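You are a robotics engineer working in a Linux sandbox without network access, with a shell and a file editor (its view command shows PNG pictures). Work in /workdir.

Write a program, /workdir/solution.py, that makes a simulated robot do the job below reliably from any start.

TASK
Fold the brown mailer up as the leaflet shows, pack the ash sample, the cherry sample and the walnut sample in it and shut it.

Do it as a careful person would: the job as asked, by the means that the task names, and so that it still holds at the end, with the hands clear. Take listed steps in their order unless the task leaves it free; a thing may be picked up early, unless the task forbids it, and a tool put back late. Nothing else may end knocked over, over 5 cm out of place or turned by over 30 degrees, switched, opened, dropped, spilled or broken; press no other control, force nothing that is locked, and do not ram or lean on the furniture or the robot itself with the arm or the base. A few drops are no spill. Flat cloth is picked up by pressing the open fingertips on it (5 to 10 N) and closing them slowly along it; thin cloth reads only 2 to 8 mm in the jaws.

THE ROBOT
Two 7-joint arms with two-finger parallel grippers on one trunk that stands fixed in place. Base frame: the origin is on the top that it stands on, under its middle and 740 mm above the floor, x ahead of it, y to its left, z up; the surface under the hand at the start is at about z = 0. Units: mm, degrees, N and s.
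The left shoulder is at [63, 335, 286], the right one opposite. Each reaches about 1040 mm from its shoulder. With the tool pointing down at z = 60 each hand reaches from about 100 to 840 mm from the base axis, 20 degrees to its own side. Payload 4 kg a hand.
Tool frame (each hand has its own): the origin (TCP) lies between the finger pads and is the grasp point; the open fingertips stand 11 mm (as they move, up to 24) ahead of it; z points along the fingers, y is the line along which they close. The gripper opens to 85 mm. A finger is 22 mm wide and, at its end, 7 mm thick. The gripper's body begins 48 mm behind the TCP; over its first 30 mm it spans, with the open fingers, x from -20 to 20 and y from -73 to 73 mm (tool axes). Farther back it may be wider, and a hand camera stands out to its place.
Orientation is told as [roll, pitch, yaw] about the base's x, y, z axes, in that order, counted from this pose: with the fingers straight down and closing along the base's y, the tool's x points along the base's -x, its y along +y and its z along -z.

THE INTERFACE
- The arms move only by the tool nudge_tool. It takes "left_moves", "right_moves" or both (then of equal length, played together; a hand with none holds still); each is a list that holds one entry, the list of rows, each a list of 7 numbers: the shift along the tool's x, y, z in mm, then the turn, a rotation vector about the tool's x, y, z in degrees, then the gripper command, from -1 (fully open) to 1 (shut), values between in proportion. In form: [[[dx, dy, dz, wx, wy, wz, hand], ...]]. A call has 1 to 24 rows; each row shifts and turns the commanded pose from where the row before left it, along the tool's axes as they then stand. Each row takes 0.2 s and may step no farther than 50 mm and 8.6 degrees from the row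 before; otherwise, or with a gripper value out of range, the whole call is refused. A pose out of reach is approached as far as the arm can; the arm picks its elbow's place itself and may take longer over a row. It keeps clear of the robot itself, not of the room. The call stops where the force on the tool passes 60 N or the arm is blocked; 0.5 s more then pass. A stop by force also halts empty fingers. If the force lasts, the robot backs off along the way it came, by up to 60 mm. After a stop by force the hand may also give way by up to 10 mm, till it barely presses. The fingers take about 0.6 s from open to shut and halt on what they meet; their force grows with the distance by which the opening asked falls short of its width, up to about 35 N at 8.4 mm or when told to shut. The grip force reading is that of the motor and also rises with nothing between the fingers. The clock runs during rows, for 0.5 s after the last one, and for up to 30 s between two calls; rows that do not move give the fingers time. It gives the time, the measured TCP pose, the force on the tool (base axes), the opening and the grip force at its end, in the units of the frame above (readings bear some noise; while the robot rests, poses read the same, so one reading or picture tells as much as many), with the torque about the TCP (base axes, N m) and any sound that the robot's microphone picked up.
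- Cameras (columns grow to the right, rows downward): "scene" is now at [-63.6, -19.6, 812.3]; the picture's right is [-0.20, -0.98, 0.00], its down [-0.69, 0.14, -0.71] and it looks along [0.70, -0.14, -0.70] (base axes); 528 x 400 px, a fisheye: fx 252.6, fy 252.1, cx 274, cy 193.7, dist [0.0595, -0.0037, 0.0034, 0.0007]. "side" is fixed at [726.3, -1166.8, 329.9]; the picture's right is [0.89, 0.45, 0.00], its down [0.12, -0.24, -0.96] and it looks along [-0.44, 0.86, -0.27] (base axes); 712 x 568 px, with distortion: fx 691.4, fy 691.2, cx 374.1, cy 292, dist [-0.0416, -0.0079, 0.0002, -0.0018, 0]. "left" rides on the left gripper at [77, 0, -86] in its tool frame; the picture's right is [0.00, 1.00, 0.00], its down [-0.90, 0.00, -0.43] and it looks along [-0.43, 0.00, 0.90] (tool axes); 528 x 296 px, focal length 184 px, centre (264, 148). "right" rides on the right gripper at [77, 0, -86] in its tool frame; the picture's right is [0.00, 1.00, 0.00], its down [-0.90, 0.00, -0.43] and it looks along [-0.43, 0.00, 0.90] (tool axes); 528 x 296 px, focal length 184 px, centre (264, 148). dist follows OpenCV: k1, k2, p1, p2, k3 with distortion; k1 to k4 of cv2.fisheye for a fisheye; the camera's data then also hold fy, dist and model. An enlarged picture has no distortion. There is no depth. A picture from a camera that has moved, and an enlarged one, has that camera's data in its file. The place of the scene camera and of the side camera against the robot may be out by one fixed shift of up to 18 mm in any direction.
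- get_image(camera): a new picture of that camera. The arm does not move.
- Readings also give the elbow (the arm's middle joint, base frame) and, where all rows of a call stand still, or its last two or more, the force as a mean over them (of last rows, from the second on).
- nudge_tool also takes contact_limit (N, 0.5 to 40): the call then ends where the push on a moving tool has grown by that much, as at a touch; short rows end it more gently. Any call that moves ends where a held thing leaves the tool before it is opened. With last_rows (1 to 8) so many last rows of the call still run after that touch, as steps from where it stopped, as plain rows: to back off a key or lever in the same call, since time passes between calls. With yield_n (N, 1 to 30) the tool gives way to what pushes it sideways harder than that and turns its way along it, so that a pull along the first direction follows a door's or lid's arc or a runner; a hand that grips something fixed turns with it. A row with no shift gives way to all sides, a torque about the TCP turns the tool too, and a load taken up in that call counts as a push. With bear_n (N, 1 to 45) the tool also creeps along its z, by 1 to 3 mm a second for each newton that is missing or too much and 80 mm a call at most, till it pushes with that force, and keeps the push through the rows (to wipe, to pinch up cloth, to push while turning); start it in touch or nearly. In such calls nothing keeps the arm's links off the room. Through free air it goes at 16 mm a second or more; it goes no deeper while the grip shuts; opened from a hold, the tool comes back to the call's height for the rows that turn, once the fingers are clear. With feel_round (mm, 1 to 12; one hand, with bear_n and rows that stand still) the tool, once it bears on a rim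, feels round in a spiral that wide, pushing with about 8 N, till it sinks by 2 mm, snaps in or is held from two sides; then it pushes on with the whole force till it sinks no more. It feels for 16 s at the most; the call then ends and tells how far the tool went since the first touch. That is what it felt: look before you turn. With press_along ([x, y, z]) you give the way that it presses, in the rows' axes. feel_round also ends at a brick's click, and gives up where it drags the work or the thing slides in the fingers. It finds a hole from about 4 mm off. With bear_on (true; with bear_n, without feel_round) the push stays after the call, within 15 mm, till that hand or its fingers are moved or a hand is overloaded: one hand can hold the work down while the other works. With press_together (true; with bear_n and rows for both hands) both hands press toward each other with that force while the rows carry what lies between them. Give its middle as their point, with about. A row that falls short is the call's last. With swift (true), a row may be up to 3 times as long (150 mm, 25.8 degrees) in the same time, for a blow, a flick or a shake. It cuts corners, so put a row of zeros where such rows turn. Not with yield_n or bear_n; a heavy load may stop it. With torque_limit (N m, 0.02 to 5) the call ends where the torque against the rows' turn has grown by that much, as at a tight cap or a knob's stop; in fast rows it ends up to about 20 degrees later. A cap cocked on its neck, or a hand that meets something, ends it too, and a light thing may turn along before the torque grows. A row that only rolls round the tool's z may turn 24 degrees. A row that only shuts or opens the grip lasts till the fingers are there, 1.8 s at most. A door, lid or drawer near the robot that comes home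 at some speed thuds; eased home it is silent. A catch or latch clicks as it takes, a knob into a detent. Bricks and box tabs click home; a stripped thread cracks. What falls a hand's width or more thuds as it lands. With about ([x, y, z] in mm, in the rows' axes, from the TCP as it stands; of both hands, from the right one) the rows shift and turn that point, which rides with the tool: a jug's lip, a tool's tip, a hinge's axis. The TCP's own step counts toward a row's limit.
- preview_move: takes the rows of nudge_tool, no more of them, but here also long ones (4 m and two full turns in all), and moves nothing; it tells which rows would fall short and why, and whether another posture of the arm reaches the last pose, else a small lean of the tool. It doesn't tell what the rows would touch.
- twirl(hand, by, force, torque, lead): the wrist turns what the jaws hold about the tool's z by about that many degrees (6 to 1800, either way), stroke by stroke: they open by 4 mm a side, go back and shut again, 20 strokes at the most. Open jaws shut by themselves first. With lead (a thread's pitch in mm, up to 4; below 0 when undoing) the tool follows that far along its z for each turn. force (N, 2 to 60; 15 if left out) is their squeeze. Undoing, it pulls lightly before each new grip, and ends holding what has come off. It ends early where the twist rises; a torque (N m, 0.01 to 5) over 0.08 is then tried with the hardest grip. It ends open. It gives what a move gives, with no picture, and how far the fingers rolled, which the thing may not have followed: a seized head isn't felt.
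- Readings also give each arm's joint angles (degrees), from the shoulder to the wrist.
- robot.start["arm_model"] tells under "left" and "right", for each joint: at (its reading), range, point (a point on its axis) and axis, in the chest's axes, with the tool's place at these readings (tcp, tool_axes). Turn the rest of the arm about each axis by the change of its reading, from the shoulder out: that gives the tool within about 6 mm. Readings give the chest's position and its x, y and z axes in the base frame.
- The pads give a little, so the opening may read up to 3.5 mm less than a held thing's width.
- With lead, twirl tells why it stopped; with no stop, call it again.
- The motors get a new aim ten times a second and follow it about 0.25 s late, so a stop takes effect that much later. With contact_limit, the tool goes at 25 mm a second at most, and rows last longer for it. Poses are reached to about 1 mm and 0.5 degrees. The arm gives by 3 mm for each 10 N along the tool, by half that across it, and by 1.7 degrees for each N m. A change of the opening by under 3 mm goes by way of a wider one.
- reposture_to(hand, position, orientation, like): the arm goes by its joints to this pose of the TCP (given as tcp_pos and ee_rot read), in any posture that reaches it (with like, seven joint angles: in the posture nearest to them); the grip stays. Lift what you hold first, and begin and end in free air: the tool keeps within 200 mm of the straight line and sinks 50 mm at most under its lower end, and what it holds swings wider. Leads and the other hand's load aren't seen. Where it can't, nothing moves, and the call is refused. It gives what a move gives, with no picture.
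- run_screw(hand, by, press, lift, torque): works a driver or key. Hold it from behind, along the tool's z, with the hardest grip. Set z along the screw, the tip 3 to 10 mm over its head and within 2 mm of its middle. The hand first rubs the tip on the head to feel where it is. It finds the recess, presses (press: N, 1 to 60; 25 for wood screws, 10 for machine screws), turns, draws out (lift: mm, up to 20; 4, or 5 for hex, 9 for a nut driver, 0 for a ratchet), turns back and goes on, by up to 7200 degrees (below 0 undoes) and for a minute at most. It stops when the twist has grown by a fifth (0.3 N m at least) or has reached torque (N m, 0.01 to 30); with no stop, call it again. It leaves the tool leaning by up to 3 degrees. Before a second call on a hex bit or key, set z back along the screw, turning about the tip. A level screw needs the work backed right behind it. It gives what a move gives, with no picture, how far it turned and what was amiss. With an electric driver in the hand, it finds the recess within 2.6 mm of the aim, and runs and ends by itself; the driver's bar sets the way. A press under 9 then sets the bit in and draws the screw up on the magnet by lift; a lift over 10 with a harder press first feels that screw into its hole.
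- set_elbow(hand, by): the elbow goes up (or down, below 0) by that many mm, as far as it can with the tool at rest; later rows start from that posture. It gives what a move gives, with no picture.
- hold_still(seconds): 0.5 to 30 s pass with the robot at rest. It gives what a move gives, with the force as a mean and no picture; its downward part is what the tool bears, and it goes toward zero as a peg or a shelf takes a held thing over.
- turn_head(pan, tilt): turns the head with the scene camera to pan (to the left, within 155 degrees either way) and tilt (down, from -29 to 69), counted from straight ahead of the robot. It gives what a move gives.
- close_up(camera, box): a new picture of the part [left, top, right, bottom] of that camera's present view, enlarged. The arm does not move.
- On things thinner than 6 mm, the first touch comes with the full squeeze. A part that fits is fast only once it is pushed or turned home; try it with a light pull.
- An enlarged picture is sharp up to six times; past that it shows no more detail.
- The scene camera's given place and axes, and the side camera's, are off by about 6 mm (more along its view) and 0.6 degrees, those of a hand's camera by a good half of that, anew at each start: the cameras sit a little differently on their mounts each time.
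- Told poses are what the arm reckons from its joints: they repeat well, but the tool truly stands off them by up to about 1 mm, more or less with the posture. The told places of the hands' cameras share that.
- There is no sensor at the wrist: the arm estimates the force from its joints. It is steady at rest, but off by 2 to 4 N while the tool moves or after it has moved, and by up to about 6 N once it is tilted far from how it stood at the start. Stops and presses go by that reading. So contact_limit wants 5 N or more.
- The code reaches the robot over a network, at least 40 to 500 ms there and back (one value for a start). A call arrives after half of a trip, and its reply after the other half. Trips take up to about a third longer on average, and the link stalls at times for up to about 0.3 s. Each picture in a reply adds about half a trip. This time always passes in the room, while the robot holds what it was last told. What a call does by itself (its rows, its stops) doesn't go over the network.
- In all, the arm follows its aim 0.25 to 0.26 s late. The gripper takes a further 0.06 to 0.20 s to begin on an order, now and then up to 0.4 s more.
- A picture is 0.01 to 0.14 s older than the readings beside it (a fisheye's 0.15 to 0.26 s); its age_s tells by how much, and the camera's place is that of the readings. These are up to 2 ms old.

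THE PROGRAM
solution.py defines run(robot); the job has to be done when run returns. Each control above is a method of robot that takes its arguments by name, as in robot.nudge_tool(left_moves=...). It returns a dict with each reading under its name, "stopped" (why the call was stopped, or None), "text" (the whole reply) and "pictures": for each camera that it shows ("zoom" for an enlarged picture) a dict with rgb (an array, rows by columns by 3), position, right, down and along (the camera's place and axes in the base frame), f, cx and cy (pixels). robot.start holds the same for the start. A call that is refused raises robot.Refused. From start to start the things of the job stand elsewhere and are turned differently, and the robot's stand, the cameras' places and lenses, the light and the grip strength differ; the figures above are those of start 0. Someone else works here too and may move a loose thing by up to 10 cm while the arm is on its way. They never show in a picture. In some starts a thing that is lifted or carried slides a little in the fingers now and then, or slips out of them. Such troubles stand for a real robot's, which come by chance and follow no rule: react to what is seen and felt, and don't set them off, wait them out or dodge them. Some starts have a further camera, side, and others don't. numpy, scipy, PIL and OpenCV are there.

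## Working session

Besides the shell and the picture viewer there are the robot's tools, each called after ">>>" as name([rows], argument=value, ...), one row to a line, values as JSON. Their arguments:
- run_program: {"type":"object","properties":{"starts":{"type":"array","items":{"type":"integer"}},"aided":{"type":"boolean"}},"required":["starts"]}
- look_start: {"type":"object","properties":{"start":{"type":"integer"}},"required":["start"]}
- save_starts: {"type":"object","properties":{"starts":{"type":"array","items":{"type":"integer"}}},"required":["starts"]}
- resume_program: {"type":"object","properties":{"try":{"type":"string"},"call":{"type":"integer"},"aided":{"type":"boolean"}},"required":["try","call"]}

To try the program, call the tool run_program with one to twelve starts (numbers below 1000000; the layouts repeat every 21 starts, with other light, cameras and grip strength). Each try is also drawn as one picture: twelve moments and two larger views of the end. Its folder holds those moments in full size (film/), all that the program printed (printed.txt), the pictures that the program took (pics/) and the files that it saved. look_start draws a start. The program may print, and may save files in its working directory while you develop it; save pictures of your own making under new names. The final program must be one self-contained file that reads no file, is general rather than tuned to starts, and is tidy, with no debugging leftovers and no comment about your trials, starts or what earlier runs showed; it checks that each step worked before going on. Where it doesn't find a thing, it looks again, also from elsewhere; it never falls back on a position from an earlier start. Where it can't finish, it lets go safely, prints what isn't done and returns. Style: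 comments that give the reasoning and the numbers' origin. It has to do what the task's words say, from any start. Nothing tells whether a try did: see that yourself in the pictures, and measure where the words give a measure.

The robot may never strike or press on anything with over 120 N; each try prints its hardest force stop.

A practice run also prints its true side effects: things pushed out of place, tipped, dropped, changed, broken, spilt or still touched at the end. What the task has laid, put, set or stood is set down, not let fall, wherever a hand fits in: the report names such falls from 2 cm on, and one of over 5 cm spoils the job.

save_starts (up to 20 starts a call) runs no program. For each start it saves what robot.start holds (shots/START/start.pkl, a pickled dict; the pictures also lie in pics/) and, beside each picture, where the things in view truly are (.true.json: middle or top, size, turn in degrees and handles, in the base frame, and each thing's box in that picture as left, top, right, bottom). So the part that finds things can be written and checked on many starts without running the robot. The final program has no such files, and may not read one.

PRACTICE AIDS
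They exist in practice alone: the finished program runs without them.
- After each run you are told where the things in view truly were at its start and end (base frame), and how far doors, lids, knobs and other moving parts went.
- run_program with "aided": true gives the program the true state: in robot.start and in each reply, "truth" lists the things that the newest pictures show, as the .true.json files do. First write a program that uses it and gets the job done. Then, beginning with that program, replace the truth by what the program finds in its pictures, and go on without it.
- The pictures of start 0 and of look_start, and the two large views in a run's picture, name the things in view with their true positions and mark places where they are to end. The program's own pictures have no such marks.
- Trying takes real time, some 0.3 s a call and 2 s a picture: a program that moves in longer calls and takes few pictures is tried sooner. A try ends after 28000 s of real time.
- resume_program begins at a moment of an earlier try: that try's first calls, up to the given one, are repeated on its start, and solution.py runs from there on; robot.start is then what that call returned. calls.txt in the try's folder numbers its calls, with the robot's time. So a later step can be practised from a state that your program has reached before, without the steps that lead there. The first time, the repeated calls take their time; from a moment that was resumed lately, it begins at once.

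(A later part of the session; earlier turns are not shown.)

>>> run_program(starts=[2,15,1,4,13,9], aided=true)

```text
start 2: the program ran to its end; ended at 29 s after 19 calls; force stops 0; side effects: none; picture: runs/048_start2/film.png
truly, at the start (base frame, mm): brown mailer middle [192.0, -204.0, 2.0], turned -111.0 degrees; ash sample middle [377.0, -560.0, 8.0], turned 95.0 degrees; brown mailer inside top [196.0, -205.0, 3.0], turned -111.0 degrees; cherry sample middle [274.0, -473.0, 8.0], turned 91.0 degrees; walnut sample middle [543.0, -425.0, 8.0], turned 22.0 degrees; leaflet middle [495.0, -13.0, 133.0], turned -44.0 degrees; brown mailer left lid wing middle [412.0, -160.0, 2.0], turned to 0.0 degrees (shut 90.0, open 0.0); brown mailer left back ear middle [325.0, -117.0, 2.0], turned to 0.0 degrees (shut 90.0, open 0.0); brown mailer left inner wall middle [267.0, -4.0, 2.0], turned to 0.0 degrees (shut 90.0, open 0.0); brown mailer left wall top middle [254.0, -39.0, 2.0], turned to 0.0 degrees (shut 90.0, open 0.0); brown mailer lid middle [370.0, -270.0, 2.0], turned to -0.0 degrees (shut 90.0, open 0.0); brown mailer left outer wall middle [240.0, -75.0, 2.0], turned to 0.0 degrees (shut 90.0, open 0.0); brown mailer tuck flap middle [455.0, -302.0, 2.0], turned to -0.0 degrees (shut 90.0, open 0.0); brown mailer back wall middle [282.0, -237.0, 2.0], turned to -0.0 degrees (shut 90.0, open 0.0); brown mailer right lid wing middle [330.0, -381.0, 2.0], turned to 0.0 degrees (shut 90.0, open 0.0); brown mailer left front ear middle [148.0, -51.0, 2.0], turned to -0.0 degrees (shut 90.0, open 0.0)
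truly, at the end (base frame, mm): brown mailer middle [192.0, -204.0, 2.0], turned -111.0 degrees; ash sample middle [377.0, -560.0, 8.0], turned 95.0 degrees; brown mailer inside top [196.0, -205.0, 3.0], turned -111.0 degrees; cherry sample middle [274.0, -473.0, 8.0], turned 91.0 degrees; walnut sample middle [543.0, -425.0, 8.0], turned 22.0 degrees; brown mailer left back ear middle [325.0, -117.0, 2.0], turned to 0.0 degrees (shut 90.0, open 0.0); brown mailer left outer wall middle [240.0, -75.0, 2.0], turned to 0.0 degrees (shut 90.0, open 0.0); brown mailer left wall top middle [254.0, -39.0, 2.0], turned to 0.0 degrees (shut 90.0, open 0.0); brown mailer back wall middle [282.0, -237.0, 2.0], turned to -0.0 degrees (shut 90.0, open 0.0); brown mailer left inner wall middle [267.0, -4.0, 2.0], turned to 0.0 degrees (shut 90.0, open 0.0); leaflet middle [495.0, -13.0, 133.0], turned -44.0 degrees; brown mailer left front ear middle [148.0, -51.0, 2.0], turned to -0.0 degrees (shut 90.0, open 0.0); brown mailer left lid wing middle [412.0, -160.0, 2.0], turned to 0.0 degrees (shut 90.0, open 0.0); brown mailer front wall middle [102.0, -170.0, 2.0], turned to 0.0 degrees (shut 90.0, open 0.0); brown mailer lid middle [370.0, -270.0, 2.0], turned to -0.0 degrees (shut 90.0, open 0.0); brown mailer right back ear middle [236.0, -356.0, 2.0], turned to 0.0 degrees (shut 90.0, open 0.0)
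truly, parts that move: brown mailer left lid wing turns from 90 (shut) to 0 (open) degrees: 0 at the start, 0 to 0 on the way, 0 at the end; brown mailer left back ear turns from 90 (shut) to 0 (open) degrees: 0 at the start, 0 to 0 on the way, 0 at the end; brown mailer left inner wall turns from 90 (shut) to 0 (open) degrees: 0 at the start, 0 to 0 on the way, 0 at the end; brown mailer left wall top turns from 90 (shut) to 0 (open) degrees: 0 at the start, 0 to 0 on the way, 0 at the end; brown mailer lid turns from 90 (shut) to 0 (open) degrees: -0 at the start, -0 to -0 on the way, -0 at the end; brown mailer left outer wall turns from 90 (shut) to 0 (open) degrees: 0 at the start, 0 to 0 on the way, 0 at the end; brown mailer tuck flap turns from 90 (shut) to 0 (open) degrees: -0 at the start, -0 to -0 on the way, -0 at the end; brown mailer back wall turns from 90 (shut) to 0 (open) degrees: -0 at the start, -0 to -0 on the way, -0 at the end

start 15: the program ran to its end; ended at 327 s after 183 calls; force stops 0; side effects: sample box left side is still touched; sample box left inner is still touched; picture: runs/048_start15/film.png
truly, at the start (base frame, mm): brown mailer middle [303.0, -323.0, 2.0], turned 60.0 degrees; ash sample middle [381.0, -592.0, 8.0], turned 131.0 degrees; brown mailer inside top [300.0, -321.0, 3.0], turned 60.0 degrees; cherry sample middle [463.0, -476.0, 8.0], turned -87.0 degrees; walnut sample middle [625.0, -433.0, 8.0], turned 79.0 degrees; leaflet middle [491.0, -12.0, 133.0], turned -44.0 degrees; brown mailer left front ear middle [322.0, -481.0, 2.0], turned to -0.0 degrees (shut 90.0, open 0.0); brown mailer right inner wall middle [410.0, -138.0, 2.0], turned to 0.0 degrees (shut 90.0, open 0.0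); brown mailer right wall top middle [391.0, -170.0, 2.0], turned to 0.0 degrees (shut 90.0, open 0.0); brown mailer front wall middle [386.0, -371.0, 2.0], turned to 0.0 degrees (shut 90.0, open 0.0); brown mailer left wall top middle [215.0, -475.0, 2.0], turned to 0.0 degrees (shut 90.0, open 0.0); brown mailer left inner wall middle [197.0, -507.0, 2.0], turned to 0.0 degrees (shut 90.0, open 0.0); brown mailer left outer wall middle [234.0, -442.0, 2.0], turned to 0.0 degrees (shut 90.0, open 0.0); brown mailer right outer wall middle [372.0, -203.0, 2.0], turned to 0.0 degrees (shut 90.0, open 0.0); brown mailer right front ear middle [449.0, -260.0, 2.0], turned to -0.0 degrees (shut 90.0, open 0.0); brown mailer right back ear middle [285.0, -165.0, 2.0], turned to 0.0 degrees (shut 90.0, open 0.0)
truly, at the end (base frame, mm): brown mailer middle [327.0, -316.0, 3.0], turned 150.0 degrees; ash sample middle [407.0, -618.0, 8.0], turned -135.0 degrees; brown mailer inside top [325.0, -319.0, 4.0], turned 150.0 degrees; cherry sample middle [505.0, -575.0, 8.0], turned -45.0 degrees; walnut sample middle [667.0, -470.0, 8.0], turned -135.0 degrees; brown mailer left inner wall middle [410.0, -365.0, 41.0], turned to 119.0 degrees (shut 90.0, open 0.0); brown mailer left outer wall middle [416.0, -368.0, 37.0], turned to 90.3 degrees (shut 90.0, open 0.0); brown mailer left wall top middle [412.0, -367.0, 73.0], turned to 60.0 degrees (shut 90.0, open 0.0); brown mailer left back ear middle [394.0, -400.0, 38.0], turned to 90.0 degrees (shut 90.0, open 0.0); brown mailer left front ear middle [431.0, -335.0, 38.0], turned to 90.0 degrees (shut 90.0, open 0.0); brown mailer front wall middle [358.0, -261.0, 38.0], turned to 86.3 degrees (shut 90.0, open 0.0);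 brown mailer back wall middle [293.0, -373.0, 36.0], turned to 82.4 degrees (shut 90.0, open 0.0); brown mailer left lid wing middle [370.0, -476.0, 109.0], turned to 0.1 degrees (shut 90.0, open 0.0); brown mailer lid middle [268.0, -417.0, 109.0], turned to -40.6 degrees (shut 90.0, open 0.0); brown mailer right front ear middle [250.0, -194.0, 37.0], turned to -7.4 degrees (shut 90.0, open 0.0); brown mailer tuck flap middle [239.0, -467.0, 177.0], turned to 25.3 degrees (shut 90.0, open 0.0)
truly, parts that move: brown mailer left front ear turns from 90 (shut) to 0 (open) degrees: -0 at the start, -19.7 to 152.6 on the way, 90 at the end; brown mailer right inner wall turns from 90 (shut) to 0 (open) degrees: 0 at the start, 0 to 0 on the way, -0 at the end; brown mailer right wall top turns from 90 (shut) to 0 (open) degrees: 0 at the start, -0.1 to 0 on the way, -0 at the end; brown mailer front wall turns from 90 (shut) to 0 (open) degrees: 0 at the start, 0 to 143.6 on the way, 86.3 at the end; brown mailer left wall top turns from 90 (shut) to 0 (open) degrees: 0 at the start, 0 to 61.4 on the way, 60 at the end; brown mailer left inner wall turns from 90 (shut) to 0 (open) degrees: 0 at the start, 0 to 126.7 on the way, 119 at the end; brown mailer left outer wall turns from 90 (shut) to 0 (open) degrees: 0 at the start, 0 to 90.5 on the way, 90.3 at the end; brown mailer right outer wall turns from 90 (shut) to 0 (open) degrees: 0 at the start, 0 to 0.4 on the way, 0.1 at the end

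start 1: the program ran to its end; ended at 323 s after 189 calls; force stops 0; side effects: sample box left side is still touched; sample box left inner is still touched; picture: runs/048_start1/film.png
truly, at the start (base frame, mm): brown mailer middle [292.0, -469.0, 2.0], turned -57.0 degrees; ash sample middle [479.0, -772.0, 8.0], turned 53.0 degrees; brown mailer inside top [295.0, -467.0, 3.0], turned -57.0 degrees; cherry sample middle [510.0, -609.0, 8.0], turned -65.0 degrees; walnut sample middle [672.0, -452.0, 8.0], turned -139.0 degrees; brown mailer right inner wall middle [409.0, -647.0, 2.0], turned to 0.0 degrees (shut 90.0, open 0.0); brown mailer right wall top middle [389.0, -616.0, 2.0], turned to 0.0 degrees (shut 90.0, open 0.0); brown mailer right outer wall middle [368.0, -584.0, 2.0], turned to 0.0 degrees (shut 90.0, open 0.0); brown mailer right back ear middle [441.0, -523.0, 2.0], turned to 0.0 degrees (shut 90.0, open 0.0); brown mailer right front ear middle [283.0, -627.0, 2.0], turned to -0.0 degrees (shut 90.0, open 0.0); brown mailer right lid wing middle [516.0, -462.0, 2.0], turned to 0.0 degrees (shut 90.0, open 0.0); brown mailer back wall middle [372.0, -416.0, 2.0], turned to -0.0 degrees (shut 90.0, open 0.0); brown mailer front wall middle [212.0, -521.0, 2.0], turned to 0.0 degrees (shut 90.0, open 0.0); leaflet middle [582.0, -104.0, 133.0], turned -43.0 degrees; brown mailer lid middle [451.0, -364.0, 2.0], turned to -0.0 degrees (shut 90.0, open 0.0); brown mailer left lid wing middle [387.0, -266.0, 2.0], turned to 0.0 degrees (shut 90.0, open 0.0)
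truly, at the end (base frame, mm): brown mailer middle [327.0, -318.0, 2.0], turned 150.0 degrees; ash sample middle [479.0, -772.0, 8.0], turned 53.0 degrees; brown mailer inside top [325.0, -322.0, 3.0], turned 150.0 degrees; cherry sample middle [542.0, -643.0, 8.0], turned 45.0 degrees; walnut sample middle [717.0, -454.0, 8.0], turned -137.0 degrees; brown mailer left inner wall middle [410.0, -366.0, 40.0], turned to 120.1 degrees (shut 90.0, open 0.0); brown mailer left outer wall middle [416.0, -370.0, 36.0], turned to 90.4 degrees (shut 90.0, open 0.0); brown mailer left wall top middle [413.0, -368.0, 72.0], turned to 57.6 degrees (shut 90.0, open 0.0); brown mailer left back ear middle [394.0, -402.0, 38.0], turned to 90.0 degrees (shut 90.0, open 0.0); brown mailer left front ear middle [430.0, -339.0, 35.0], turned to 90.0 degrees (shut 90.0, open 0.0); brown mailer front wall middle [358.0, -265.0, 36.0], turned to 90.0 degrees (shut 90.0, open 0.0); brown mailer back wall middle [294.0, -375.0, 36.0], turned to 82.3 degrees (shut 90.0, open 0.0); brown mailer left lid wing middle [371.0, -477.0, 111.0], turned to 0.0 degrees (shut 90.0, open 0.0); brown mailer lid middle [270.0, -418.0, 111.0], turned to -39.6 degrees (shut 90.0, open 0.0); leaflet middle [582.0, -104.0, 133.0], turned -43.0 degrees; brown mailer right front ear middle [249.0, -198.0, 35.0], turned to -7.0 degrees (shut 90.0, open 0.0)
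truly, parts that move: brown mailer right inner wall turns from 90 (shut) to 0 (open) degrees: 0 at the start, 0 to 0 on the way, -0 at the end; brown mailer right wall top turns from 90 (shut) to 0 (open) degrees: 0 at the start, -0.1 to 0 on the way, -0 at the end; brown mailer right outer wall turns from 90 (shut) to 0 (open) degrees: 0 at the start, 0 to 0.5 on the way, 0 at the end; brown mailer right back ear turns from 90 (shut) to 0 (open) degrees: 0 at the start, -50.3 to 0 on the way, -25.2 at the end; brown mailer right front ear turns from 90 (shut) to 0 (open) degrees: -0 at the start, -19 to -0 on the way, -7 at the end; brown mailer right lid wing turns from 90 (shut) to 0 (open) degrees: 0 at the start, 0 to 0 on the way, 0 at the end; brown mailer back wall turns from 90 (shut) to 0 (open) degrees: -0 at the start, -0 to 152.7 on the way, 82.3 at the end; brown mailer front wall turns from 90 (shut) to 0 (open) degrees: 0 at the start, -0.1 to 143.3 on the way, 90 at the end

start 4: the program ran to its end; ended at 248 s after 135 calls; force stops 1, the hardest at 60 N; side effects: sample box is still touched; sample box left side is still touched; sample box left inner is still touched; picture: runs/048_start4/film.png
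truly, at the start (base frame, mm): brown mailer middle [315.0, -347.0, 2.0], turned 89.0 degrees; ash sample middle [493.0, -685.0, 8.0], turned -119.0 degrees; brown mailer inside top [311.0, -347.0, 3.0], turned 89.0 degrees; cherry sample middle [687.0, -565.0, 8.0], turned 4.0 degrees; walnut sample middle [568.0, -421.0, 8.0], turned 159.0 degrees; brown mailer left front ear middle [407.0, -476.0, 2.0], turned to -0.0 degrees (shut 90.0, open 0.0); brown mailer front wall middle [411.0, -349.0, 2.0], turned to 0.0 degrees (shut 90.0, open 0.0); brown mailer left outer wall middle [313.0, -485.0, 2.0], turned to 0.0 degrees (shut 90.0, open 0.0); brown mailer left wall top middle [312.0, -523.0, 2.0], turned to 0.0 degrees (shut 90.0, open 0.0); brown mailer left inner wall middle [311.0, -560.0, 2.0], turned to 0.0 degrees (shut 90.0, open 0.0); leaflet middle [581.0, -117.0, 133.0], turned -43.0 degrees; brown mailer right inner wall middle [319.0, -134.0, 2.0], turned to 0.0 degrees (shut 90.0, open 0.0); brown mailer left back ear middle [218.0, -473.0, 2.0], turned to 0.0 degrees (shut 90.0, open 0.0); brown mailer right wall top middle [319.0, -171.0, 2.0], turned to 0.0 degrees (shut 90.0, open 0.0); brown mailer right front ear middle [412.0, -221.0, 2.0], turned to -0.0 degrees (shut 90.0, open 0.0); brown mailer back wall middle [219.0, -345.0, 2.0], turned to -0.0 degrees (shut 90.0, open 0.0)
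truly, at the end (base frame, mm): brown mailer middle [338.0, -296.0, 2.0], turned 150.0 degrees; ash sample middle [493.0, -685.0, 8.0], turned -119.0 degrees; brown mailer inside top [336.0, -300.0, 3.0], turned 150.0 degrees; cherry sample middle [687.0, -565.0, 8.0], turned 4.0 degrees; walnut sample middle [637.0, -496.0, 8.0], turned -135.0 degrees; brown mailer left wall top middle [426.0, -347.0, 74.0], turned to 38.2 degrees (shut 90.0, open 0.0); brown mailer left inner wall middle [414.0, -340.0, 45.0], turned to 121.2 degrees (shut 90.0, open 0.0); brown mailer left outer wall middle [428.0, -348.0, 37.0], turned to 90.0 degrees (shut 90.0, open 0.0); brown mailer left back ear middle [405.0, -381.0, 40.0], turned to 89.6 degrees (shut 90.0, open 0.0); brown mailer left front ear middle [445.0, -312.0, 40.0], turned to 89.6 degrees (shut 90.0, open 0.0); brown mailer right outer wall middle [219.0, -227.0, 2.0], turned to 0.5 degrees (shut 90.0, open 0.0); brown mailer right front ear middle [264.0, -171.0, 34.0], turned to -7.3 degrees (shut 90.0, open 0.0); brown mailer front wall middle [372.0, -238.0, 36.0], turned to 80.1 degrees (shut 90.0, open 0.0); brown mailer back wall middle [304.0, -355.0, 36.0], turned to 80.0 degrees (shut 90.0, open 0.0); brown mailer right back ear middle [191.0, -302.0, 32.0], turned to -25.7 degrees (shut 90.0, open 0.0); brown mailer right wall top middle [186.0, -208.0, 2.0], turned to -0.0 degrees (shut 90.0, open 0.0)
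truly, parts that move: brown mailer left front ear turns from 90 (shut) to 0 (open) degrees: -0 at the start, -19.5 to 150.9 on the way, 89.6 at the end; brown mailer front wall turns from 90 (shut) to 0 (open) degrees: 0 at the start, 0 to 143.5 on the way, 80.1 at the end; brown mailer left outer wall turns from 90 (shut) to 0 (open) degrees: 0 at the start, 0 to 91.8 on the way, 90 at the end; brown mailer left wall top turns from 90 (shut) to 0 (open) degrees: 0 at the start, -0.6 to 38.2 on the way, 38.2 at the end; brown mailer left inner wall turns from 90 (shut) to 0 (open) degrees: 0 at the start, 0 to 127.5 on the way, 121.2 at the end; brown mailer right inner wall turns from 90 (shut) to 0 (open) degrees: 0 at the start, 0 to 0 on the way, -0 at the end; brown mailer left back ear turns from 90 (shut) to 0 (open) degrees: 0 at the start, -50.9 to 151.6 on the way, 89.6 at the end; brown mailer right wall top turns from 90 (shut) to 0 (open) degrees: 0 at the start, 0 to 0.1 on the way, -0 at the end

start 13: the program ran to its end; ended at 328 s after 195 calls; force stops 0; side effects: sample box left side is still touched; sample box left inner is still touched; picture: runs/048_start13/film.png
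truly, at the start (base frame, mm): brown mailer middle [208.0, -481.0, 2.0], turned -43.0 degrees; ash sample middle [659.0, -436.0, 8.0], turned 161.0 degrees; brown mailer inside top [210.0, -479.0, 3.0], turned -43.0 degrees; cherry sample middle [504.0, -452.0, 8.0], turned 78.0 degrees; walnut sample middle [475.0, -675.0, 8.0], turned -133.0 degrees; leaflet middle [568.0, -108.0, 133.0], turned -42.0 degrees; brown mailer right back ear middle [366.0, -498.0, 2.0], turned to 0.0 degrees (shut 90.0, open 0.0); brown mailer right lid wing middle [424.0, -421.0, 2.0], turned to 0.0 degrees (shut 90.0, open 0.0); brown mailer right wall top middle [337.0, -600.0, 2.0], turned to 0.0 degrees (shut 90.0, open 0.0); brown mailer right outer wall middle [309.0, -575.0, 2.0], turned to 0.0 degrees (shut 90.0, open 0.0); brown mailer right inner wall middle [365.0, -626.0, 2.0], turned to 0.0 degrees (shut 90.0, open 0.0); brown mailer back wall middle [273.0, -411.0, 2.0], turned to -0.0 degrees (shut 90.0, open 0.0); brown mailer lid middle [337.0, -341.0, 2.0], turned to -0.0 degrees (shut 90.0, open 0.0); brown mailer tuck flap middle [398.0, -274.0, 2.0], turned to -0.0 degrees (shut 90.0, open 0.0); brown mailer right front ear middle [238.0, -637.0, 2.0], turned to -0.0 degrees (shut 90.0, open 0.0); brown mailer left lid wing middle [250.0, -261.0, 2.0], turned to 0.0 degrees (shut 90.0, open 0.0)
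truly, at the end (base frame, mm): brown mailer middle [324.0, -322.0, 2.0], turned 151.0 degrees; ash sample middle [682.0, -457.0, 8.0], turned -135.0 degrees; brown mailer inside top [323.0, -325.0, 3.0], turned 151.0 degrees; cherry sample middle [597.0, -542.0, 8.0], turned -135.0 degrees; walnut sample middle [475.0, -675.0, 8.0], turned -133.0 degrees; brown mailer left inner wall middle [409.0, -368.0, 40.0], turned to 119.7 degrees (shut 90.0, open 0.0); brown mailer left outer wall middle [415.0, -371.0, 36.0], turned to 90.4 degrees (shut 90.0, open 0.0); brown mailer left wall top middle [412.0, -370.0, 72.0], turned to 58.7 degrees (shut 90.0, open 0.0); brown mailer left back ear middle [394.0, -404.0, 38.0], turned to 90.0 degrees (shut 90.0, open 0.0); brown mailer left front ear middle [428.0, -340.0, 34.0], turned to 90.0 degrees (shut 90.0, open 0.0); brown mailer front wall middle [354.0, -268.0, 36.0], turned to 90.8 degrees (shut 90.0, open 0.0); brown mailer back wall middle [293.0, -380.0, 36.0], turned to 82.3 degrees (shut 90.0, open 0.0); brown mailer left lid wing middle [373.0, -480.0, 110.0], turned to 0.1 degrees (shut 90.0, open 0.0); brown mailer lid middle [269.0, -423.0, 110.0], turned to -40.3 degrees (shut 90.0, open 0.0); leaflet middle [571.0, -99.0, 133.0], turned -43.0 degrees; brown mailer right front ear middle [243.0, -205.0, 35.0], turned to -6.2 degrees (shut 90.0, open 0.0)
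truly, parts that move: brown mailer right back ear turns from 90 (shut) to 0 (open) degrees: 0 at the start, -52.6 to 0.1 on the way, -26.6 at the end; brown mailer right lid wing turns from 90 (shut) to 0 (open) degrees: 0 at the start, 0 to 0.4 on the way, 0 at the end; brown mailer right wall top turns from 90 (shut) to 0 (open) degrees: 0 at the start, -0.1 to 0 on the way, -0.1 at the end; brown mailer right outer wall turns from 90 (shut) to 0 (open) degrees: 0 at the start, 0 to 0.6 on the way, 0.1 at the end; brown mailer right inner wall turns from 90 (shut) to 0 (open) degrees: 0 at the start, 0 to 0 on the way, -0 at the end; brown mailer back wall turns from 90 (shut) to 0 (open) degrees: -0 at the start, -0 to 153.3 on the way, 82.3 at the end; brown mailer lid turns from 90 (shut) to 0 (open) degrees: -0 at the start, -75.2 to 12.3 on the way, -40.3 at the end; brown mailer tuck flap turns from 90 (shut) to 0 (open) degrees: -0 at the start, -0 to 24.1 on the way, 14.5 at the end

start 9: the program ran to its end; ended at 432 s after 236 calls; force stops 0; side effects: sample box right side is still touched; sample box right inner is still touched; picture: runs/048_start9/film.png
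truly, at the start (base frame, mm): brown mailer middle [238.0, -400.0, 2.0], turned -55.0 degrees; ash sample middle [484.0, -556.0, 8.0], turned -66.0 degrees; brown mailer inside top [241.0, -398.0, 3.0], turned -55.0 degrees; cherry sample middle [575.0, -677.0, 8.0], turned -133.0 degrees; walnut sample middle [588.0, -494.0, 8.0], turned 49.0 degrees; leaflet middle [560.0, -78.0, 133.0], turned -45.0 degrees; brown mailer right inner wall middle [359.0, -576.0, 2.0], turned to 0.0 degrees (shut 90.0, open 0.0); brown mailer right wall top middle [338.0, -545.0, 2.0], turned to 0.0 degrees (shut 90.0, open 0.0); brown mailer right back ear middle [388.0, -451.0, 2.0], turned to 0.0 degrees (shut 90.0, open 0.0); brown mailer right outer wall middle [316.0, -514.0, 2.0], turned to 0.0 degrees (shut 90.0, open 0.0); brown mailer right lid wing middle [462.0, -389.0, 2.0], turned to 0.0 degrees (shut 90.0, open 0.0); brown mailer right front ear middle [232.0, -559.0, 2.0], turned to -0.0 degrees (shut 90.0, open 0.0); brown mailer back wall middle [317.0, -345.0, 2.0], turned to -0.0 degrees (shut 90.0, open 0.0); brown mailer lid middle [395.0, -292.0, 2.0], turned to -0.0 degrees (shut 90.0, open 0.0); brown mailer tuck flap middle [469.0, -240.0, 2.0], turned to -0.0 degrees (shut 90.0, open 0.0); brown mailer front wall middle [159.0, -455.0, 2.0], turned to 0.0 degrees (shut 90.0, open 0.0)
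truly, at the end (base frame, mm): brown mailer middle [409.0, -382.0, 2.0], turned 119.0 degrees; ash sample middle [510.0, -608.0, 8.0], turned 45.0 degrees; brown mailer inside top [405.0, -384.0, 3.0], turned 119.0 degrees; cherry sample middle [575.0, -677.0, 8.0], turned -133.0 degrees; walnut sample middle [615.0, -517.0, 8.0], turned 45.0 degrees; brown mailer right back ear middle [328.0, -312.0, 37.0], turned to 90.0 degrees (shut 90.0, open 0.0); brown mailer right inner wall middle [362.0, -298.0, 40.0], turned to 120.7 degrees (shut 90.0, open 0.0); brown mailer right outer wall middle [359.0, -292.0, 36.0], turned to 90.4 degrees (shut 90.0, open 0.0); brown mailer right wall top middle [361.0, -295.0, 72.0], turned to 56.6 degrees (shut 90.0, open 0.0); brown mailer right front ear middle [393.0, -277.0, 37.0], turned to 90.0 degrees (shut 90.0, open 0.0); brown mailer front wall middle [465.0, -351.0, 36.0], turned to 84.3 degrees (shut 90.0, open 0.0); brown mailer right lid wing middle [254.0, -333.0, 112.0], turned to 0.0 degrees (shut 90.0, open 0.0); brown mailer back wall middle [352.0, -413.0, 36.0], turned to 84.3 degrees (shut 90.0, open 0.0); brown mailer left wall top middle [457.0, -470.0, 71.0], turned to 82.4 degrees (shut 90.0, open 0.0); brown mailer left front ear middle [489.0, -452.0, 37.0], turned to 89.5 degrees (shut 90.0, open 0.0); brown mailer left inner wall middle [455.0, -467.0, 37.0], turned to 96.9 degrees (shut 90.0, open 0.0)
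truly, parts that move: brown mailer right inner wall turns from 90 (shut) to 0 (open) degrees: 0 at the start, 0 to 132.4 on the way, 120.7 at the end; brown mailer right wall top turns from 90 (shut) to 0 (open) degrees: 0 at the start, 0 to 56.6 on the way, 56.6 at the end; brown mailer right back ear turns from 90 (shut) to 0 (open) degrees: 0 at the start, -58.9 to 151.7 on the way, 90 at the end; brown mailer right outer wall turns from 90 (shut) to 0 (open) degrees: 0 at the start, 0 to 90.4 on the way, 90.4 at the end; brown mailer right lid wing turns from 90 (shut) to 0 (open) degrees: 0 at the start, 0 to 0 on the way, 0 at the end; brown mailer right front ear turns from 90 (shut) to 0 (open) degrees: -0 at the start, -20.9 to 153.7 on the way, 90 at the end; brown mailer back wall turns from 90 (shut) to 0 (open) degrees: -0 at the start, -0 to 155.2 on the way, 84.3 at the end; brown mailer lid turns from 90 (shut) to 0 (open) degrees: -0 at the start, -76.6 to 21.1 on the way, -40.7 at the end
```

```bash
cd /workdir; for s in 2 15 1 4 13 9; do echo "=== $s"; grep -vE "^  >|^short|^  File|^    |^Trace|^$" runs/048_start$s/log.txt | cut -c1-150 | tail -n 22 | sed 's/ q\[[^]]*\]//g'; done; grep "  >" runs/048_start*/log.txt | grep -E "front|back|ears|rolled|locked" | sed 's/runs.048_start//;s/.log.txt://' | cut -c1-170
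```

```text
=== 2
first #8 t21 l -98.9 43.6 319.3 F 1.4 0.5 -1.5 w85 | r 122.5 295.9 320.0 F -0.3 -1.0 -1.2 w85
second #12 t24 l -99.0 43.6 320.2 F 1.5 0.3 -1.7 w85 | r 193.5 307.7 330.4 F -0.9 0.3 0.2 w85
third #16 t28 l -99.1 43.6 320.3 F 1.9 0.2 -1.1 w85 | r 230.8 488.6 299.5 F -0.1 0.3 0.1 w85
table end 748.0
<run_path>.Trouble: there is no room to lay the samples aside
=== 15
back #118 t192 l -55.1 -23.4 28.0 F 7.0 -6.3 30.1 w0 | r -69.8 248.9 44.5 F 1.6 1.0 1.3 w0
held #127 t200 l 64.2 -7.5 27.6 F 11.2 -9.4 30.3 w0 | r -259.0 202.8 79.7 F -0.1 2.1 2.0 w0 q[-74, 62, -24, 82, -28, 
ear #136 t225 l 63.1 -7.3 27.6 F 8.3 -7.9 29.0 w0 | r -223.4 20.7 62.7 F -1.9 0.7 -1.5 w0
ears #146 t252 l 63.1 -8.7 27.8 F 7.4 -6.5 28.5 w0 | r -223.5 -18.9 62.6 F -2.5 1.8 0.2 w0
edge give 7.2 shift 0.0 #148 t257 r -221.4 1.4 23.8 F -10.3 1.2 -0.6 w52
lifted give 4.9 #149 t261 r -178.9 1.6 87.5 F -5.5 3.2 4.1 w51
roll #155 t277 r -98.6 0.2 78.0 F -3.3 2.0 1.0 w46
roll #156 t279 r -97.3 0.7 68.6 F -2.2 1.8 1.8 w29
rolled #160 t281 l 63.9 -7.5 27.7 F 5.2 -4.3 29.0 w0 | r -94.6 0.2 65.8 F 10.6 4.0 26.9 w21
pinch g18 #164 t286 l 67.7 -12.1 100.0 F 0.2 -1.0 -0.9 w0 | r -100.3 32.7 49.9 F 0.0 0.6 1.3 w10
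press20 g5 #167 t292 l -99.7 -59.6 93.8 F 3.7 -5.2 19.2 w0 | r -100.6 33.1 49.9 F -0.1 1.3 0.9 w10
press32 g3 #168 t294 l -99.6 -59.6 93.5 F 4.2 -8.6 32.2 w0 | r -100.3 33.4 50.2 F 0.0 1.4 0.5 w10
press38 g3 #169 t296 l -99.2 -59.9 93.3 F 3.6 -8.2 37.7 w0 | r -100.4 33.4 50.5 F -0.2 1.6 1.6 w10
press38 g32 #171 t300 l -98.4 -59.5 93.3 F 1.9 -7.1 38.3 w0 | r -100.5 33.8 50.5 F -1.1 1.3 2.7 w9
   STOP nudge_tool clock: 304.4 left_tcp_pos: [451.9, -289.4, 92.7] left_ee_rot: [2.9, -37.2, -120.1] left_wrist_force: [1.0, 3.0, -0.1] left_mean for
press38 g7 #173 t304 l -98.7 -61.1 92.7 F 0.6 -3.1 -0.1 w0 | r -100.4 33.6 49.7 F -0.2 1.5 0.3 w9
press42 g36 #175 t313 l -102.7 -59.3 92.1 F 13.3 -14.1 38.8 w0 | r -101.4 33.9 49.3 F -2.4 2.8 0.4 w10
   STOP nudge_tool clock: 317.6 left_tcp_pos: [456.2, -293.4, 90.9] left_ee_rot: [5.5, -38.9, -121.8] left_wrist_force: [0.1, 4.4, 1.5] left_mean forc
press42 g3 #177 t318 l -104.4 -59.7 90.9 F 2.0 -3.9 1.5 w0 | r -101.7 33.6 50.3 F -1.2 2.5 -0.2 w10
press44 g24 #179 t322 l -109.4 -58.5 84.0 F 8.9 -13.0 37.9 w0 | r -101.6 34.0 50.3 F 0.3 2.2 0.0 w9
press44 g5 #181 t325 l -104.3 -55.4 25.4 F 15.4 -14.2 39.0 w0 | r -101.2 33.4 49.9 F 1.7 0.7 0.9 w12
<run_path>.Trouble: the tabs of a side wall did not click home
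=== 1
lifted give 0.6 #109 t160 r -55.5 246.4 76.9 F -0.2 -0.5 0.5 w51
back #123 t193 l -55.6 -22.9 27.7 F 3.8 -6.0 28.0 w0 | r -70.9 249.3 44.8 F 0.1 -1.4 2.0 w0
held #132 t201 l 64.4 -7.6 27.6 F 9.5 -7.5 30.5 w0 | r -260.3 201.8 79.3 F -0.2 -2.6 1.4 w0 q[-72, 62, -23, 80, -28, 
ear #141 t226 l 63.2 -6.5 27.6 F 4.9 -6.1 30.1 w0 | r -222.7 20.0 61.3 F -0.9 -1.0 -0.6 w0
ears #152 t253 l 63.6 -6.0 27.6 F 5.2 -5.1 30.1 w0 | r -222.8 -19.3 61.4 F 1.1 -2.1 1.8 w0
edge give 7.6 shift 0.0 #154 t257 r -221.8 0.1 23.5 F -11.6 -2.1 0.2 w52
lifted give 4.6 #155 t262 r -179.7 0.1 86.9 F -6.5 -1.8 4.7 w52
roll #161 t279 r -97.7 -0.3 78.2 F -1.4 0.3 3.3 w46
roll #162 t280 r -96.8 -0.4 69.6 F -1.8 -1.8 3.9 w29
rolled #166 t282 l 63.6 -6.5 27.6 F 4.8 -4.5 28.5 w0 | r -94.1 -0.2 66.7 F 10.4 -0.6 27.4 w23
pinch g7 #170 t287 l 67.3 -9.8 101.4 F 0.6 -1.7 0.4 w0 | r -101.2 31.1 52.6 F -1.2 -3.9 9.3 w13
press20 g4 #173 t293 l -99.8 -60.3 93.1 F 3.7 -4.7 18.9 w0 | r -101.9 31.6 51.9 F -3.1 -2.2 6.0 w12
press32 g4 #174 t295 l -100.2 -60.2 92.7 F 3.5 -6.2 32.1 w0 | r -101.7 31.8 51.8 F -3.1 -1.8 5.1 w12
press38 g4 #175 t297 l -100.2 -60.4 92.6 F 3.0 -7.4 38.5 w0 | r -101.4 32.1 51.6 F -2.7 -1.5 4.1 w12
press38 g28 #177 t301 l -99.3 -60.4 91.9 F 2.7 -7.5 37.5 w0 | r -102.4 32.4 51.6 F -4.2 0.2 3.3 w9
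press38 g19 #179 t305 l -98.7 -61.2 82.4 F 4.9 -9.4 37.9 w0 | r -103.3 33.4 51.3 F -3.5 -2.1 0.4 w9
   STOP nudge_tool clock: 309.3 left_tcp_pos: [452.1, -288.7, 81.7] left_ee_rot: [2.3, -38.7, -120.3] left_wrist_force: [1.9, 3.3, -2.0] left_mean for
press42 g18 #181 t309 l -99.4 -62.3 81.7 F -0.1 -3.8 -2.0 w0 | r -103.0 34.0 51.7 F -2.6 0.5 1.2 w9
press42 g2 #183 t313 l -100.3 -60.6 40.5 F -1.6 -4.3 1.5 w0 | r -103.6 34.2 50.8 F -2.1 1.3 0.8 w10
press44 g20 #185 t317 l -101.0 -60.9 25.2 F 15.0 -17.1 42.4 w0 | r -103.5 34.0 51.0 F -2.7 2.3 0.9 w9
press44 g2 #187 t321 l -101.3 -60.3 25.1 F 9.0 -14.9 43.6 w0 | r -103.3 33.9 51.8 F -1.7 -1.5 1.2 w11
<run_path>.Trouble: the tabs of a side wall did not click home
=== 4
   sample walnut off 1.2 100 800
parked #36 t49 l 218.8 50.1 319.8 F -0.8 0.4 -0.2 w85 | r -75.7 -110.9 320.0 F -0.8 -0.9 -0.2 w85
stroke #43 t60 l 174.7 -75.8 94.0 F -0.6 1.8 -1.8 w0 | r -174.5 75.5 93.7 F -1.7 0.0 -0.4 w0
station #49 t66 l 136.1 -108.4 320.1 F 0.3 1.5 -1.1 w85 | r -147.7 71.2 320.2 F -0.6 1.4 -0.8 w85
edge give 9.8 shift -1.5 #57 t79 l -70.8 -105.1 22.3 F 2.2 -9.8 2.9 w54
lifted give 5.4 #58 t84 l -71.2 -51.5 90.4 F -0.0 -2.8 5.3 w52
front #69 t106 l 54.9 -110.1 129.4 F 1.1 1.2 -0.3 w0 | r -74.9 61.7 115.3 F -2.0 1.5 0.1 w0
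edge give 6.2 shift 0.0 #75 t118 r -56.7 287.9 23.9 F -0.5 14.6 -0.8 w53
lifted give 5.1 #76 t122 r -58.2 250.2 80.3 F -1.1 7.2 6.2 w51
back #90 t156 l -55.1 -23.2 27.1 F 5.8 -4.2 28.2 w0 | r -71.5 249.8 45.0 F -2.6 1.5 0.8 w0
held #99 t165 l 64.2 -6.8 27.1 F 9.9 -5.5 30.9 w0 | r -261.1 201.0 80.0 F -3.4 1.1 2.3 w0 q[-73, 62, -24, 82, -28, 70
ear #108 t189 l 63.2 -6.0 27.2 F 7.3 -4.1 29.7 w0 | r -222.7 20.0 63.0 F -1.2 0.3 0.3 w0
ears #119 t216 l 63.4 -7.2 27.3 F 7.1 -2.5 29.0 w0 | r -222.5 -19.9 62.8 F -2.4 0.3 1.4 w0
edge give 7.1 shift 0.0 #121 t221 r -221.2 1.0 24.7 F -12.1 -0.1 -0.6 w53
lifted give 4.7 #122 t226 r -178.3 1.3 87.5 F -5.6 2.3 5.3 w52
roll #128 t241 r -98.1 0.9 77.7 F -2.5 -0.1 1.3 w46
   STOP nudge_tool clock: 243.7 left_tcp_pos: [283.9, -255.8, 27.1] left_ee_rot: [0.5, -8.5, -120.0] left_wrist_force: [-4.3, 4.9, 29.5] left_still pr
roll #130 t244 r -96.9 0.9 68.4 F -0.4 3.0 1.7 w30
rolled #134 t246 l 62.7 -6.6 27.1 F 6.2 -2.1 29.2 w0 | r -94.6 0.4 64.8 F 10.1 5.3 24.6 w24
   STOP nudge_tool clock: 247.9 left_tcp_pos: [284.4, -257.4, 27.8] left_ee_rot: [0.5, -8.6, -120.2] left_wrist_force: [-0.6, -1.5, 0.6] left_ft_torqu
^^^
<run_path>.Trouble: the right hand stopped short: stopped in row 5 (left hand): the force on the tool passed its limit at 60 N (the readings are from 
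=== 13
lifted give 1.9 #115 t166 r -55.3 247.2 78.0 F -1.0 3.5 -0.7 w50
back #129 t200 l -54.7 -22.4 27.5 F 5.3 -4.0 29.2 w0 | r -71.2 249.8 46.2 F 0.6 3.0 0.0 w0
held #138 t208 l 64.5 -7.6 27.4 F 8.3 -8.5 30.5 w0 | r -259.5 201.7 81.4 F -0.6 3.7 -0.5 w0 q[-72, 62, -24, 80, -28, 
ear #147 t232 l 63.5 -6.8 27.8 F 8.2 -6.3 28.8 w0 | r -222.7 20.0 63.0 F 0.9 2.3 -0.8 w0
ears #158 t259 l 63.7 -6.5 27.6 F 6.8 -4.4 28.6 w0 | r -222.2 -19.4 62.8 F -1.7 2.7 -0.4 w0
edge give 6.6 shift 0.0 #160 t263 r -220.7 0.9 24.9 F -10.8 2.1 -0.2 w52
lifted give 4.3 #161 t268 r -177.6 0.5 87.3 F -4.2 2.8 2.8 w51
roll #167 t283 r -97.9 0.9 78.4 F -1.3 1.4 0.4 w46
roll #168 t286 r -96.3 0.3 69.2 F 3.5 1.4 1.2 w30
rolled #172 t288 l 63.5 -6.5 27.8 F 6.1 -4.4 29.8 w0 | r -94.5 0.6 65.4 F 12.2 3.1 24.8 w22
pinch g6 #176 t294 l 67.1 -10.2 99.4 F 0.4 1.9 -0.5 w0 | r -100.8 32.5 53.0 F -0.5 -0.7 6.6 w12
press20 g3 #179 t299 l -99.3 -59.7 93.0 F 3.7 -3.8 19.1 w0 | r -100.7 33.4 51.5 F -2.2 2.2 2.4 w11
press32 g4 #180 t301 l -99.7 -59.7 92.6 F 4.2 -5.7 32.3 w0 | r -100.3 33.8 51.3 F -2.9 3.0 2.4 w11
press38 g3 #181 t303 l -100.2 -59.9 92.3 F 3.3 -5.5 36.9 w0 | r -100.1 33.6 51.0 F -2.9 3.6 2.6 w11
press38 g24 #183 t307 l -99.2 -59.7 92.2 F 1.8 -5.8 37.9 w0 | r -100.7 34.3 50.9 F -3.5 3.1 1.3 w10
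press38 g4 #185 t311 l -98.8 -61.0 83.3 F 2.7 -7.5 37.8 w0 | r -100.3 33.3 50.3 F -3.4 3.5 0.0 w10
   STOP nudge_tool clock: 315.1 left_tcp_pos: [450.7, -290.1, 81.8] left_ee_rot: [2.3, -38.4, -119.1] left_wrist_force: [-0.7, 2.3, -0.1] left_mean fo
press42 g34 #187 t315 l -98.0 -62.2 81.8 F 1.7 -1.7 -0.1 w0 | r -100.6 34.7 50.4 F -1.6 4.7 1.0 w9
press42 g8 #189 t319 l -102.2 -59.7 52.7 F 1.7 -3.3 1.4 w0 | r -102.0 34.9 51.6 F -3.1 3.9 -0.8 w10
press44 g22 #191 t323 l -100.8 -60.4 25.1 F 16.1 -15.0 41.4 w0 | r -100.2 34.5 49.8 F -0.8 5.9 -0.4 w9
press44 g2 #193 t326 l -100.9 -60.0 25.3 F 11.5 -14.0 43.1 w0 | r -100.7 33.7 50.7 F -0.7 2.0 -0.8 w10
<run_path>.Trouble: the tabs of a side wall did not click home
=== 9
press32 g3 #169 t299 l -97.3 -57.6 99.0 F 3.8 -4.9 31.5 w0 | r -98.6 32.4 49.4 F -2.3 0.6 -1.0 w10
press38 g4 #170 t301 l -97.1 -57.5 98.3 F 4.7 -5.3 36.8 w0 | r -98.1 32.6 49.4 F -2.5 1.7 -0.3 w10
   STOP nudge_tool clock: 305.9 left_tcp_pos: [442.5, -295.1, 98.7] left_ee_rot: [2.7, -37.1, -120.3] left_wrist_force: [-2.6, 0.6, 0.0] left_mean for
press38 g42 #172 t306 l -95.6 -57.5 98.7 F 2.6 0.7 0.0 w0 | r -98.2 32.8 49.4 F 0.4 0.2 -0.2 w10
   SOUND heard: click, click
press38 g1 #174 t311 l -106.6 -55.9 97.3 F 1.3 -3.8 34.1 w0 | r -98.4 33.1 49.4 F -3.3 2.8 0.4 w23
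locked #180 t318 l -96.8 -87.8 126.2 F 1.1 -1.3 -2.0 w0 | r -98.2 32.9 50.0 F -3.5 2.4 2.0 w10 q[-45, 37, -33, 128, 13
station2 #187 t326 l 293.9 17.1 191.8 F 1.2 -1.2 -2.0 w0 | r -100.8 52.2 132.1 F -0.7 -0.7 -1.5 w34
held2 #195 t339 l 230.2 39.9 130.2 F 1.8 0.2 -1.7 w0 | r -54.2 2.1 26.4 F 3.2 5.7 30.5 w0 q[-12, 37, 4, 118, -5, 25
ear #204 t362 l 222.7 18.2 63.1 F 1.5 1.6 -2.2 w0 | r -54.5 1.4 26.4 F 3.5 5.3 29.6 w0
ears #215 t392 l 240.1 -11.6 108.6 F 0.3 0.5 -1.4 w0 | r -53.6 1.3 26.3 F 2.7 6.5 30.4 w0
edge give 7.4 shift 0.0 #217 t396 l 221.6 -0.5 23.2 F 15.6 0.1 6.0 w52
lifted give 0.5 #218 t401 l 175.4 -0.6 84.0 F 1.2 -0.5 -1.4 w50
roll #224 t417 l 97.8 -0.2 78.7 F 2.0 0.3 1.0 w46
   STOP nudge_tool clock: 419.4 left_tcp_pos: [363.6, -295.3, 70.0] left_ee_rot: [15.0, 0.0, -150.8] left_wrist_force: [1.4, -0.1, -0.6] left_ft_torqu
roll #226 t420 l 97.3 -0.6 68.2 F -0.3 -1.9 1.0 w28
rolled #230 t422 l 95.3 0.3 62.3 F -3.4 -0.3 7.7 w17 | r -54.7 1.1 26.2 F 1.7 4.1 30.0 w0
   STOP nudge_tool clock: 423.2 left_tcp_pos: [362.1, -295.2, 54.8] left_ee_rot: [0.3, -0.1, -151.0] left_wrist_force: [0.9, -1.0, -0.4] left_ft_torqu
pinch g4 #235 t429 l 99.7 32.6 49.8 F 2.7 -2.5 -0.5 w11 | r -51.5 3.5 108.5 F -1.5 -2.0 -2.1 w0
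   STOP nudge_tool clock: 432.4 left_tcp_pos: [334.2, -309.8, 49.8] left_ee_rot: [-0.1, 15.1, -150.9] left_wrist_force: [0.4, 3.5, -1.4] left_ft_torqu
Stub(b))
<run_path>.Trouble: the right hand stopped short: out of reach
1  > front Rfroear=-7 fro=85 Lfroear=-7 | box 0 1 2 yaw 1 tilt 0
1  > back Rbacear=-50? Rfroear=-7 bac=83 fro=84 lid=-38 tuc=14 Lbacear=-26 Lfroear=-7 | box -3 -3 2 yaw 0 tilt 0
1  > ears Rbacear=-25 Rfroear=-7 bac=78 fro=79 lid=-38? tuc=14? Lbacear=89 Lfroear=92 | box -0 1 2 yaw 0 tilt 0
1  > rolled Rbacear=-25 Rfroear=-7 bac=79 fro=80 lid=-38? tuc=14? Lbacear=90 Lout=90 Linn=122 Ltop=32 Lfroear=90 | box -0 1 2 yaw 0 tilt 0
13  > front Rfroear=-6 Lfroear=-6 fro=85 | box 0 1 2 yaw 0 tilt 0
13  > back Rbacear=-53? bac=83 lid=-38 tuc=14 Rfroear=-6 Lbacear=-27 Lfroear=-6 fro=84 | box -4 0 2 yaw 1 tilt 0
13  > ears Rbacear=-27 bac=79 lid=-38? tuc=14? Rfroear=-6 Lbacear=90 Lfroear=90 fro=78 | box -0 1 2 yaw 0 tilt 0
13  > rolled Rbacear=-27 bac=80 lid=-38? tuc=14? Rfroear=-6 Lbacear=90 Ltop=35 Linn=122 Lout=90 Lfroear=90 fro=79 | box -0 1 2 yaw 0 tilt 0
15  > front Lfroear=-8 fro=85 Rfroear=-8 | box 0 1 2 yaw 0 tilt 0
15  > back Lfroear=-8 fro=85 Rfroear=-8 Rbacear=-53? bac=84 lid=-39 tuc=25 Lbacear=-28 | box -4 -1 2 yaw 0 tilt 0
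15  > ears Lfroear=91 fro=79 Rfroear=-7 Rbacear=-28 bac=79 lid=-39? tuc=25? Lbacear=88 | box -1 0 2 yaw -1 tilt 0
15  > rolled Lfroear=90 fro=79 Ltop=34 Linn=123 Lout=90 Rfroear=-7 Rbacear=-28 bac=80 lid=-39? tuc=25? Lbacear=90 | box -1 1 2 yaw 1 tilt 0
4  > front Lfroear=-7 fro=85 Rfroear=-7 | box 0 1 2 yaw 0 tilt 0
4  > back Lfroear=-7 fro=85 Lbacear=-26 Rfroear=-7 bac=83 Rbacear=-51? lid=-38 tuc=24 | box -4 -1 2 yaw 0 tilt 0
4  > ears Lfroear=90 fro=79 Lbacear=90 Rfroear=-7 bac=78 Rbacear=-26 lid=-38? tuc=24? | box 0 0 2 yaw 0 tilt 0
4  > rolled Lfroear=90 fro=80 Lout=90 Ltop=33 Linn=122 Lbacear=90 Rfroear=-7 bac=79 Rbacear=-26 lid=-38? tuc=24? | box -1 0 2 yaw 0 tilt 0
9  > front Rfroear=-8 fro=85 Lfroear=-8 | box -0 2 2 yaw 1 tilt 0
9  > back Rbacear=-59? Rfroear=-8 bac=85 lid=-39 tuc=25 fro=85 Lbacear=-32 Lfroear=-8 | box -4 0 2 yaw 0 tilt 0
9  > ears Rbacear=-31 Rfroear=-8 bac=80 lid=-40? tuc=25? fro=80 Lbacear=89 Lfroear=90 | box -1 0 2 yaw 0 tilt 0
9  > rolled Rbacear=-31 Rfroear=-8 bac=81 lid=-40? tuc=25? fro=81 Lbacear=90 Linn=122 Ltop=44 Lout=90 Lfroear=90 | box -0 1 2 yaw 0 tilt 0
9  > locked Rbacear=-31? Rfroear=-8? bac=84 lid=-40 tuc=25 fro=84 Lbacear=90 Linn=96 Ltop=84 Lout=90 Lfroear=90 | box 2 3 2 yaw 0 tilt 0
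9  > ears Rbacear=90? Rfroear=91? bac=84 lid=-41 tuc=25? fro=84 Lbacear=90 Linn=97 Ltop=82 Lout=90 Lfroear=90 | box -0 -1 2 yaw 0 tilt 0
9  > rolled Rinn=127 Rtop=46 Rbacear=90 Rout=90 Rfroear=90 bac=84 lid=-41? tuc=25? fro=84? Lbacear=90 Linn=97 Ltop=82 Lout=90 Lfroear=90 | box -1 -0 2 yaw 0 tilt 0
```

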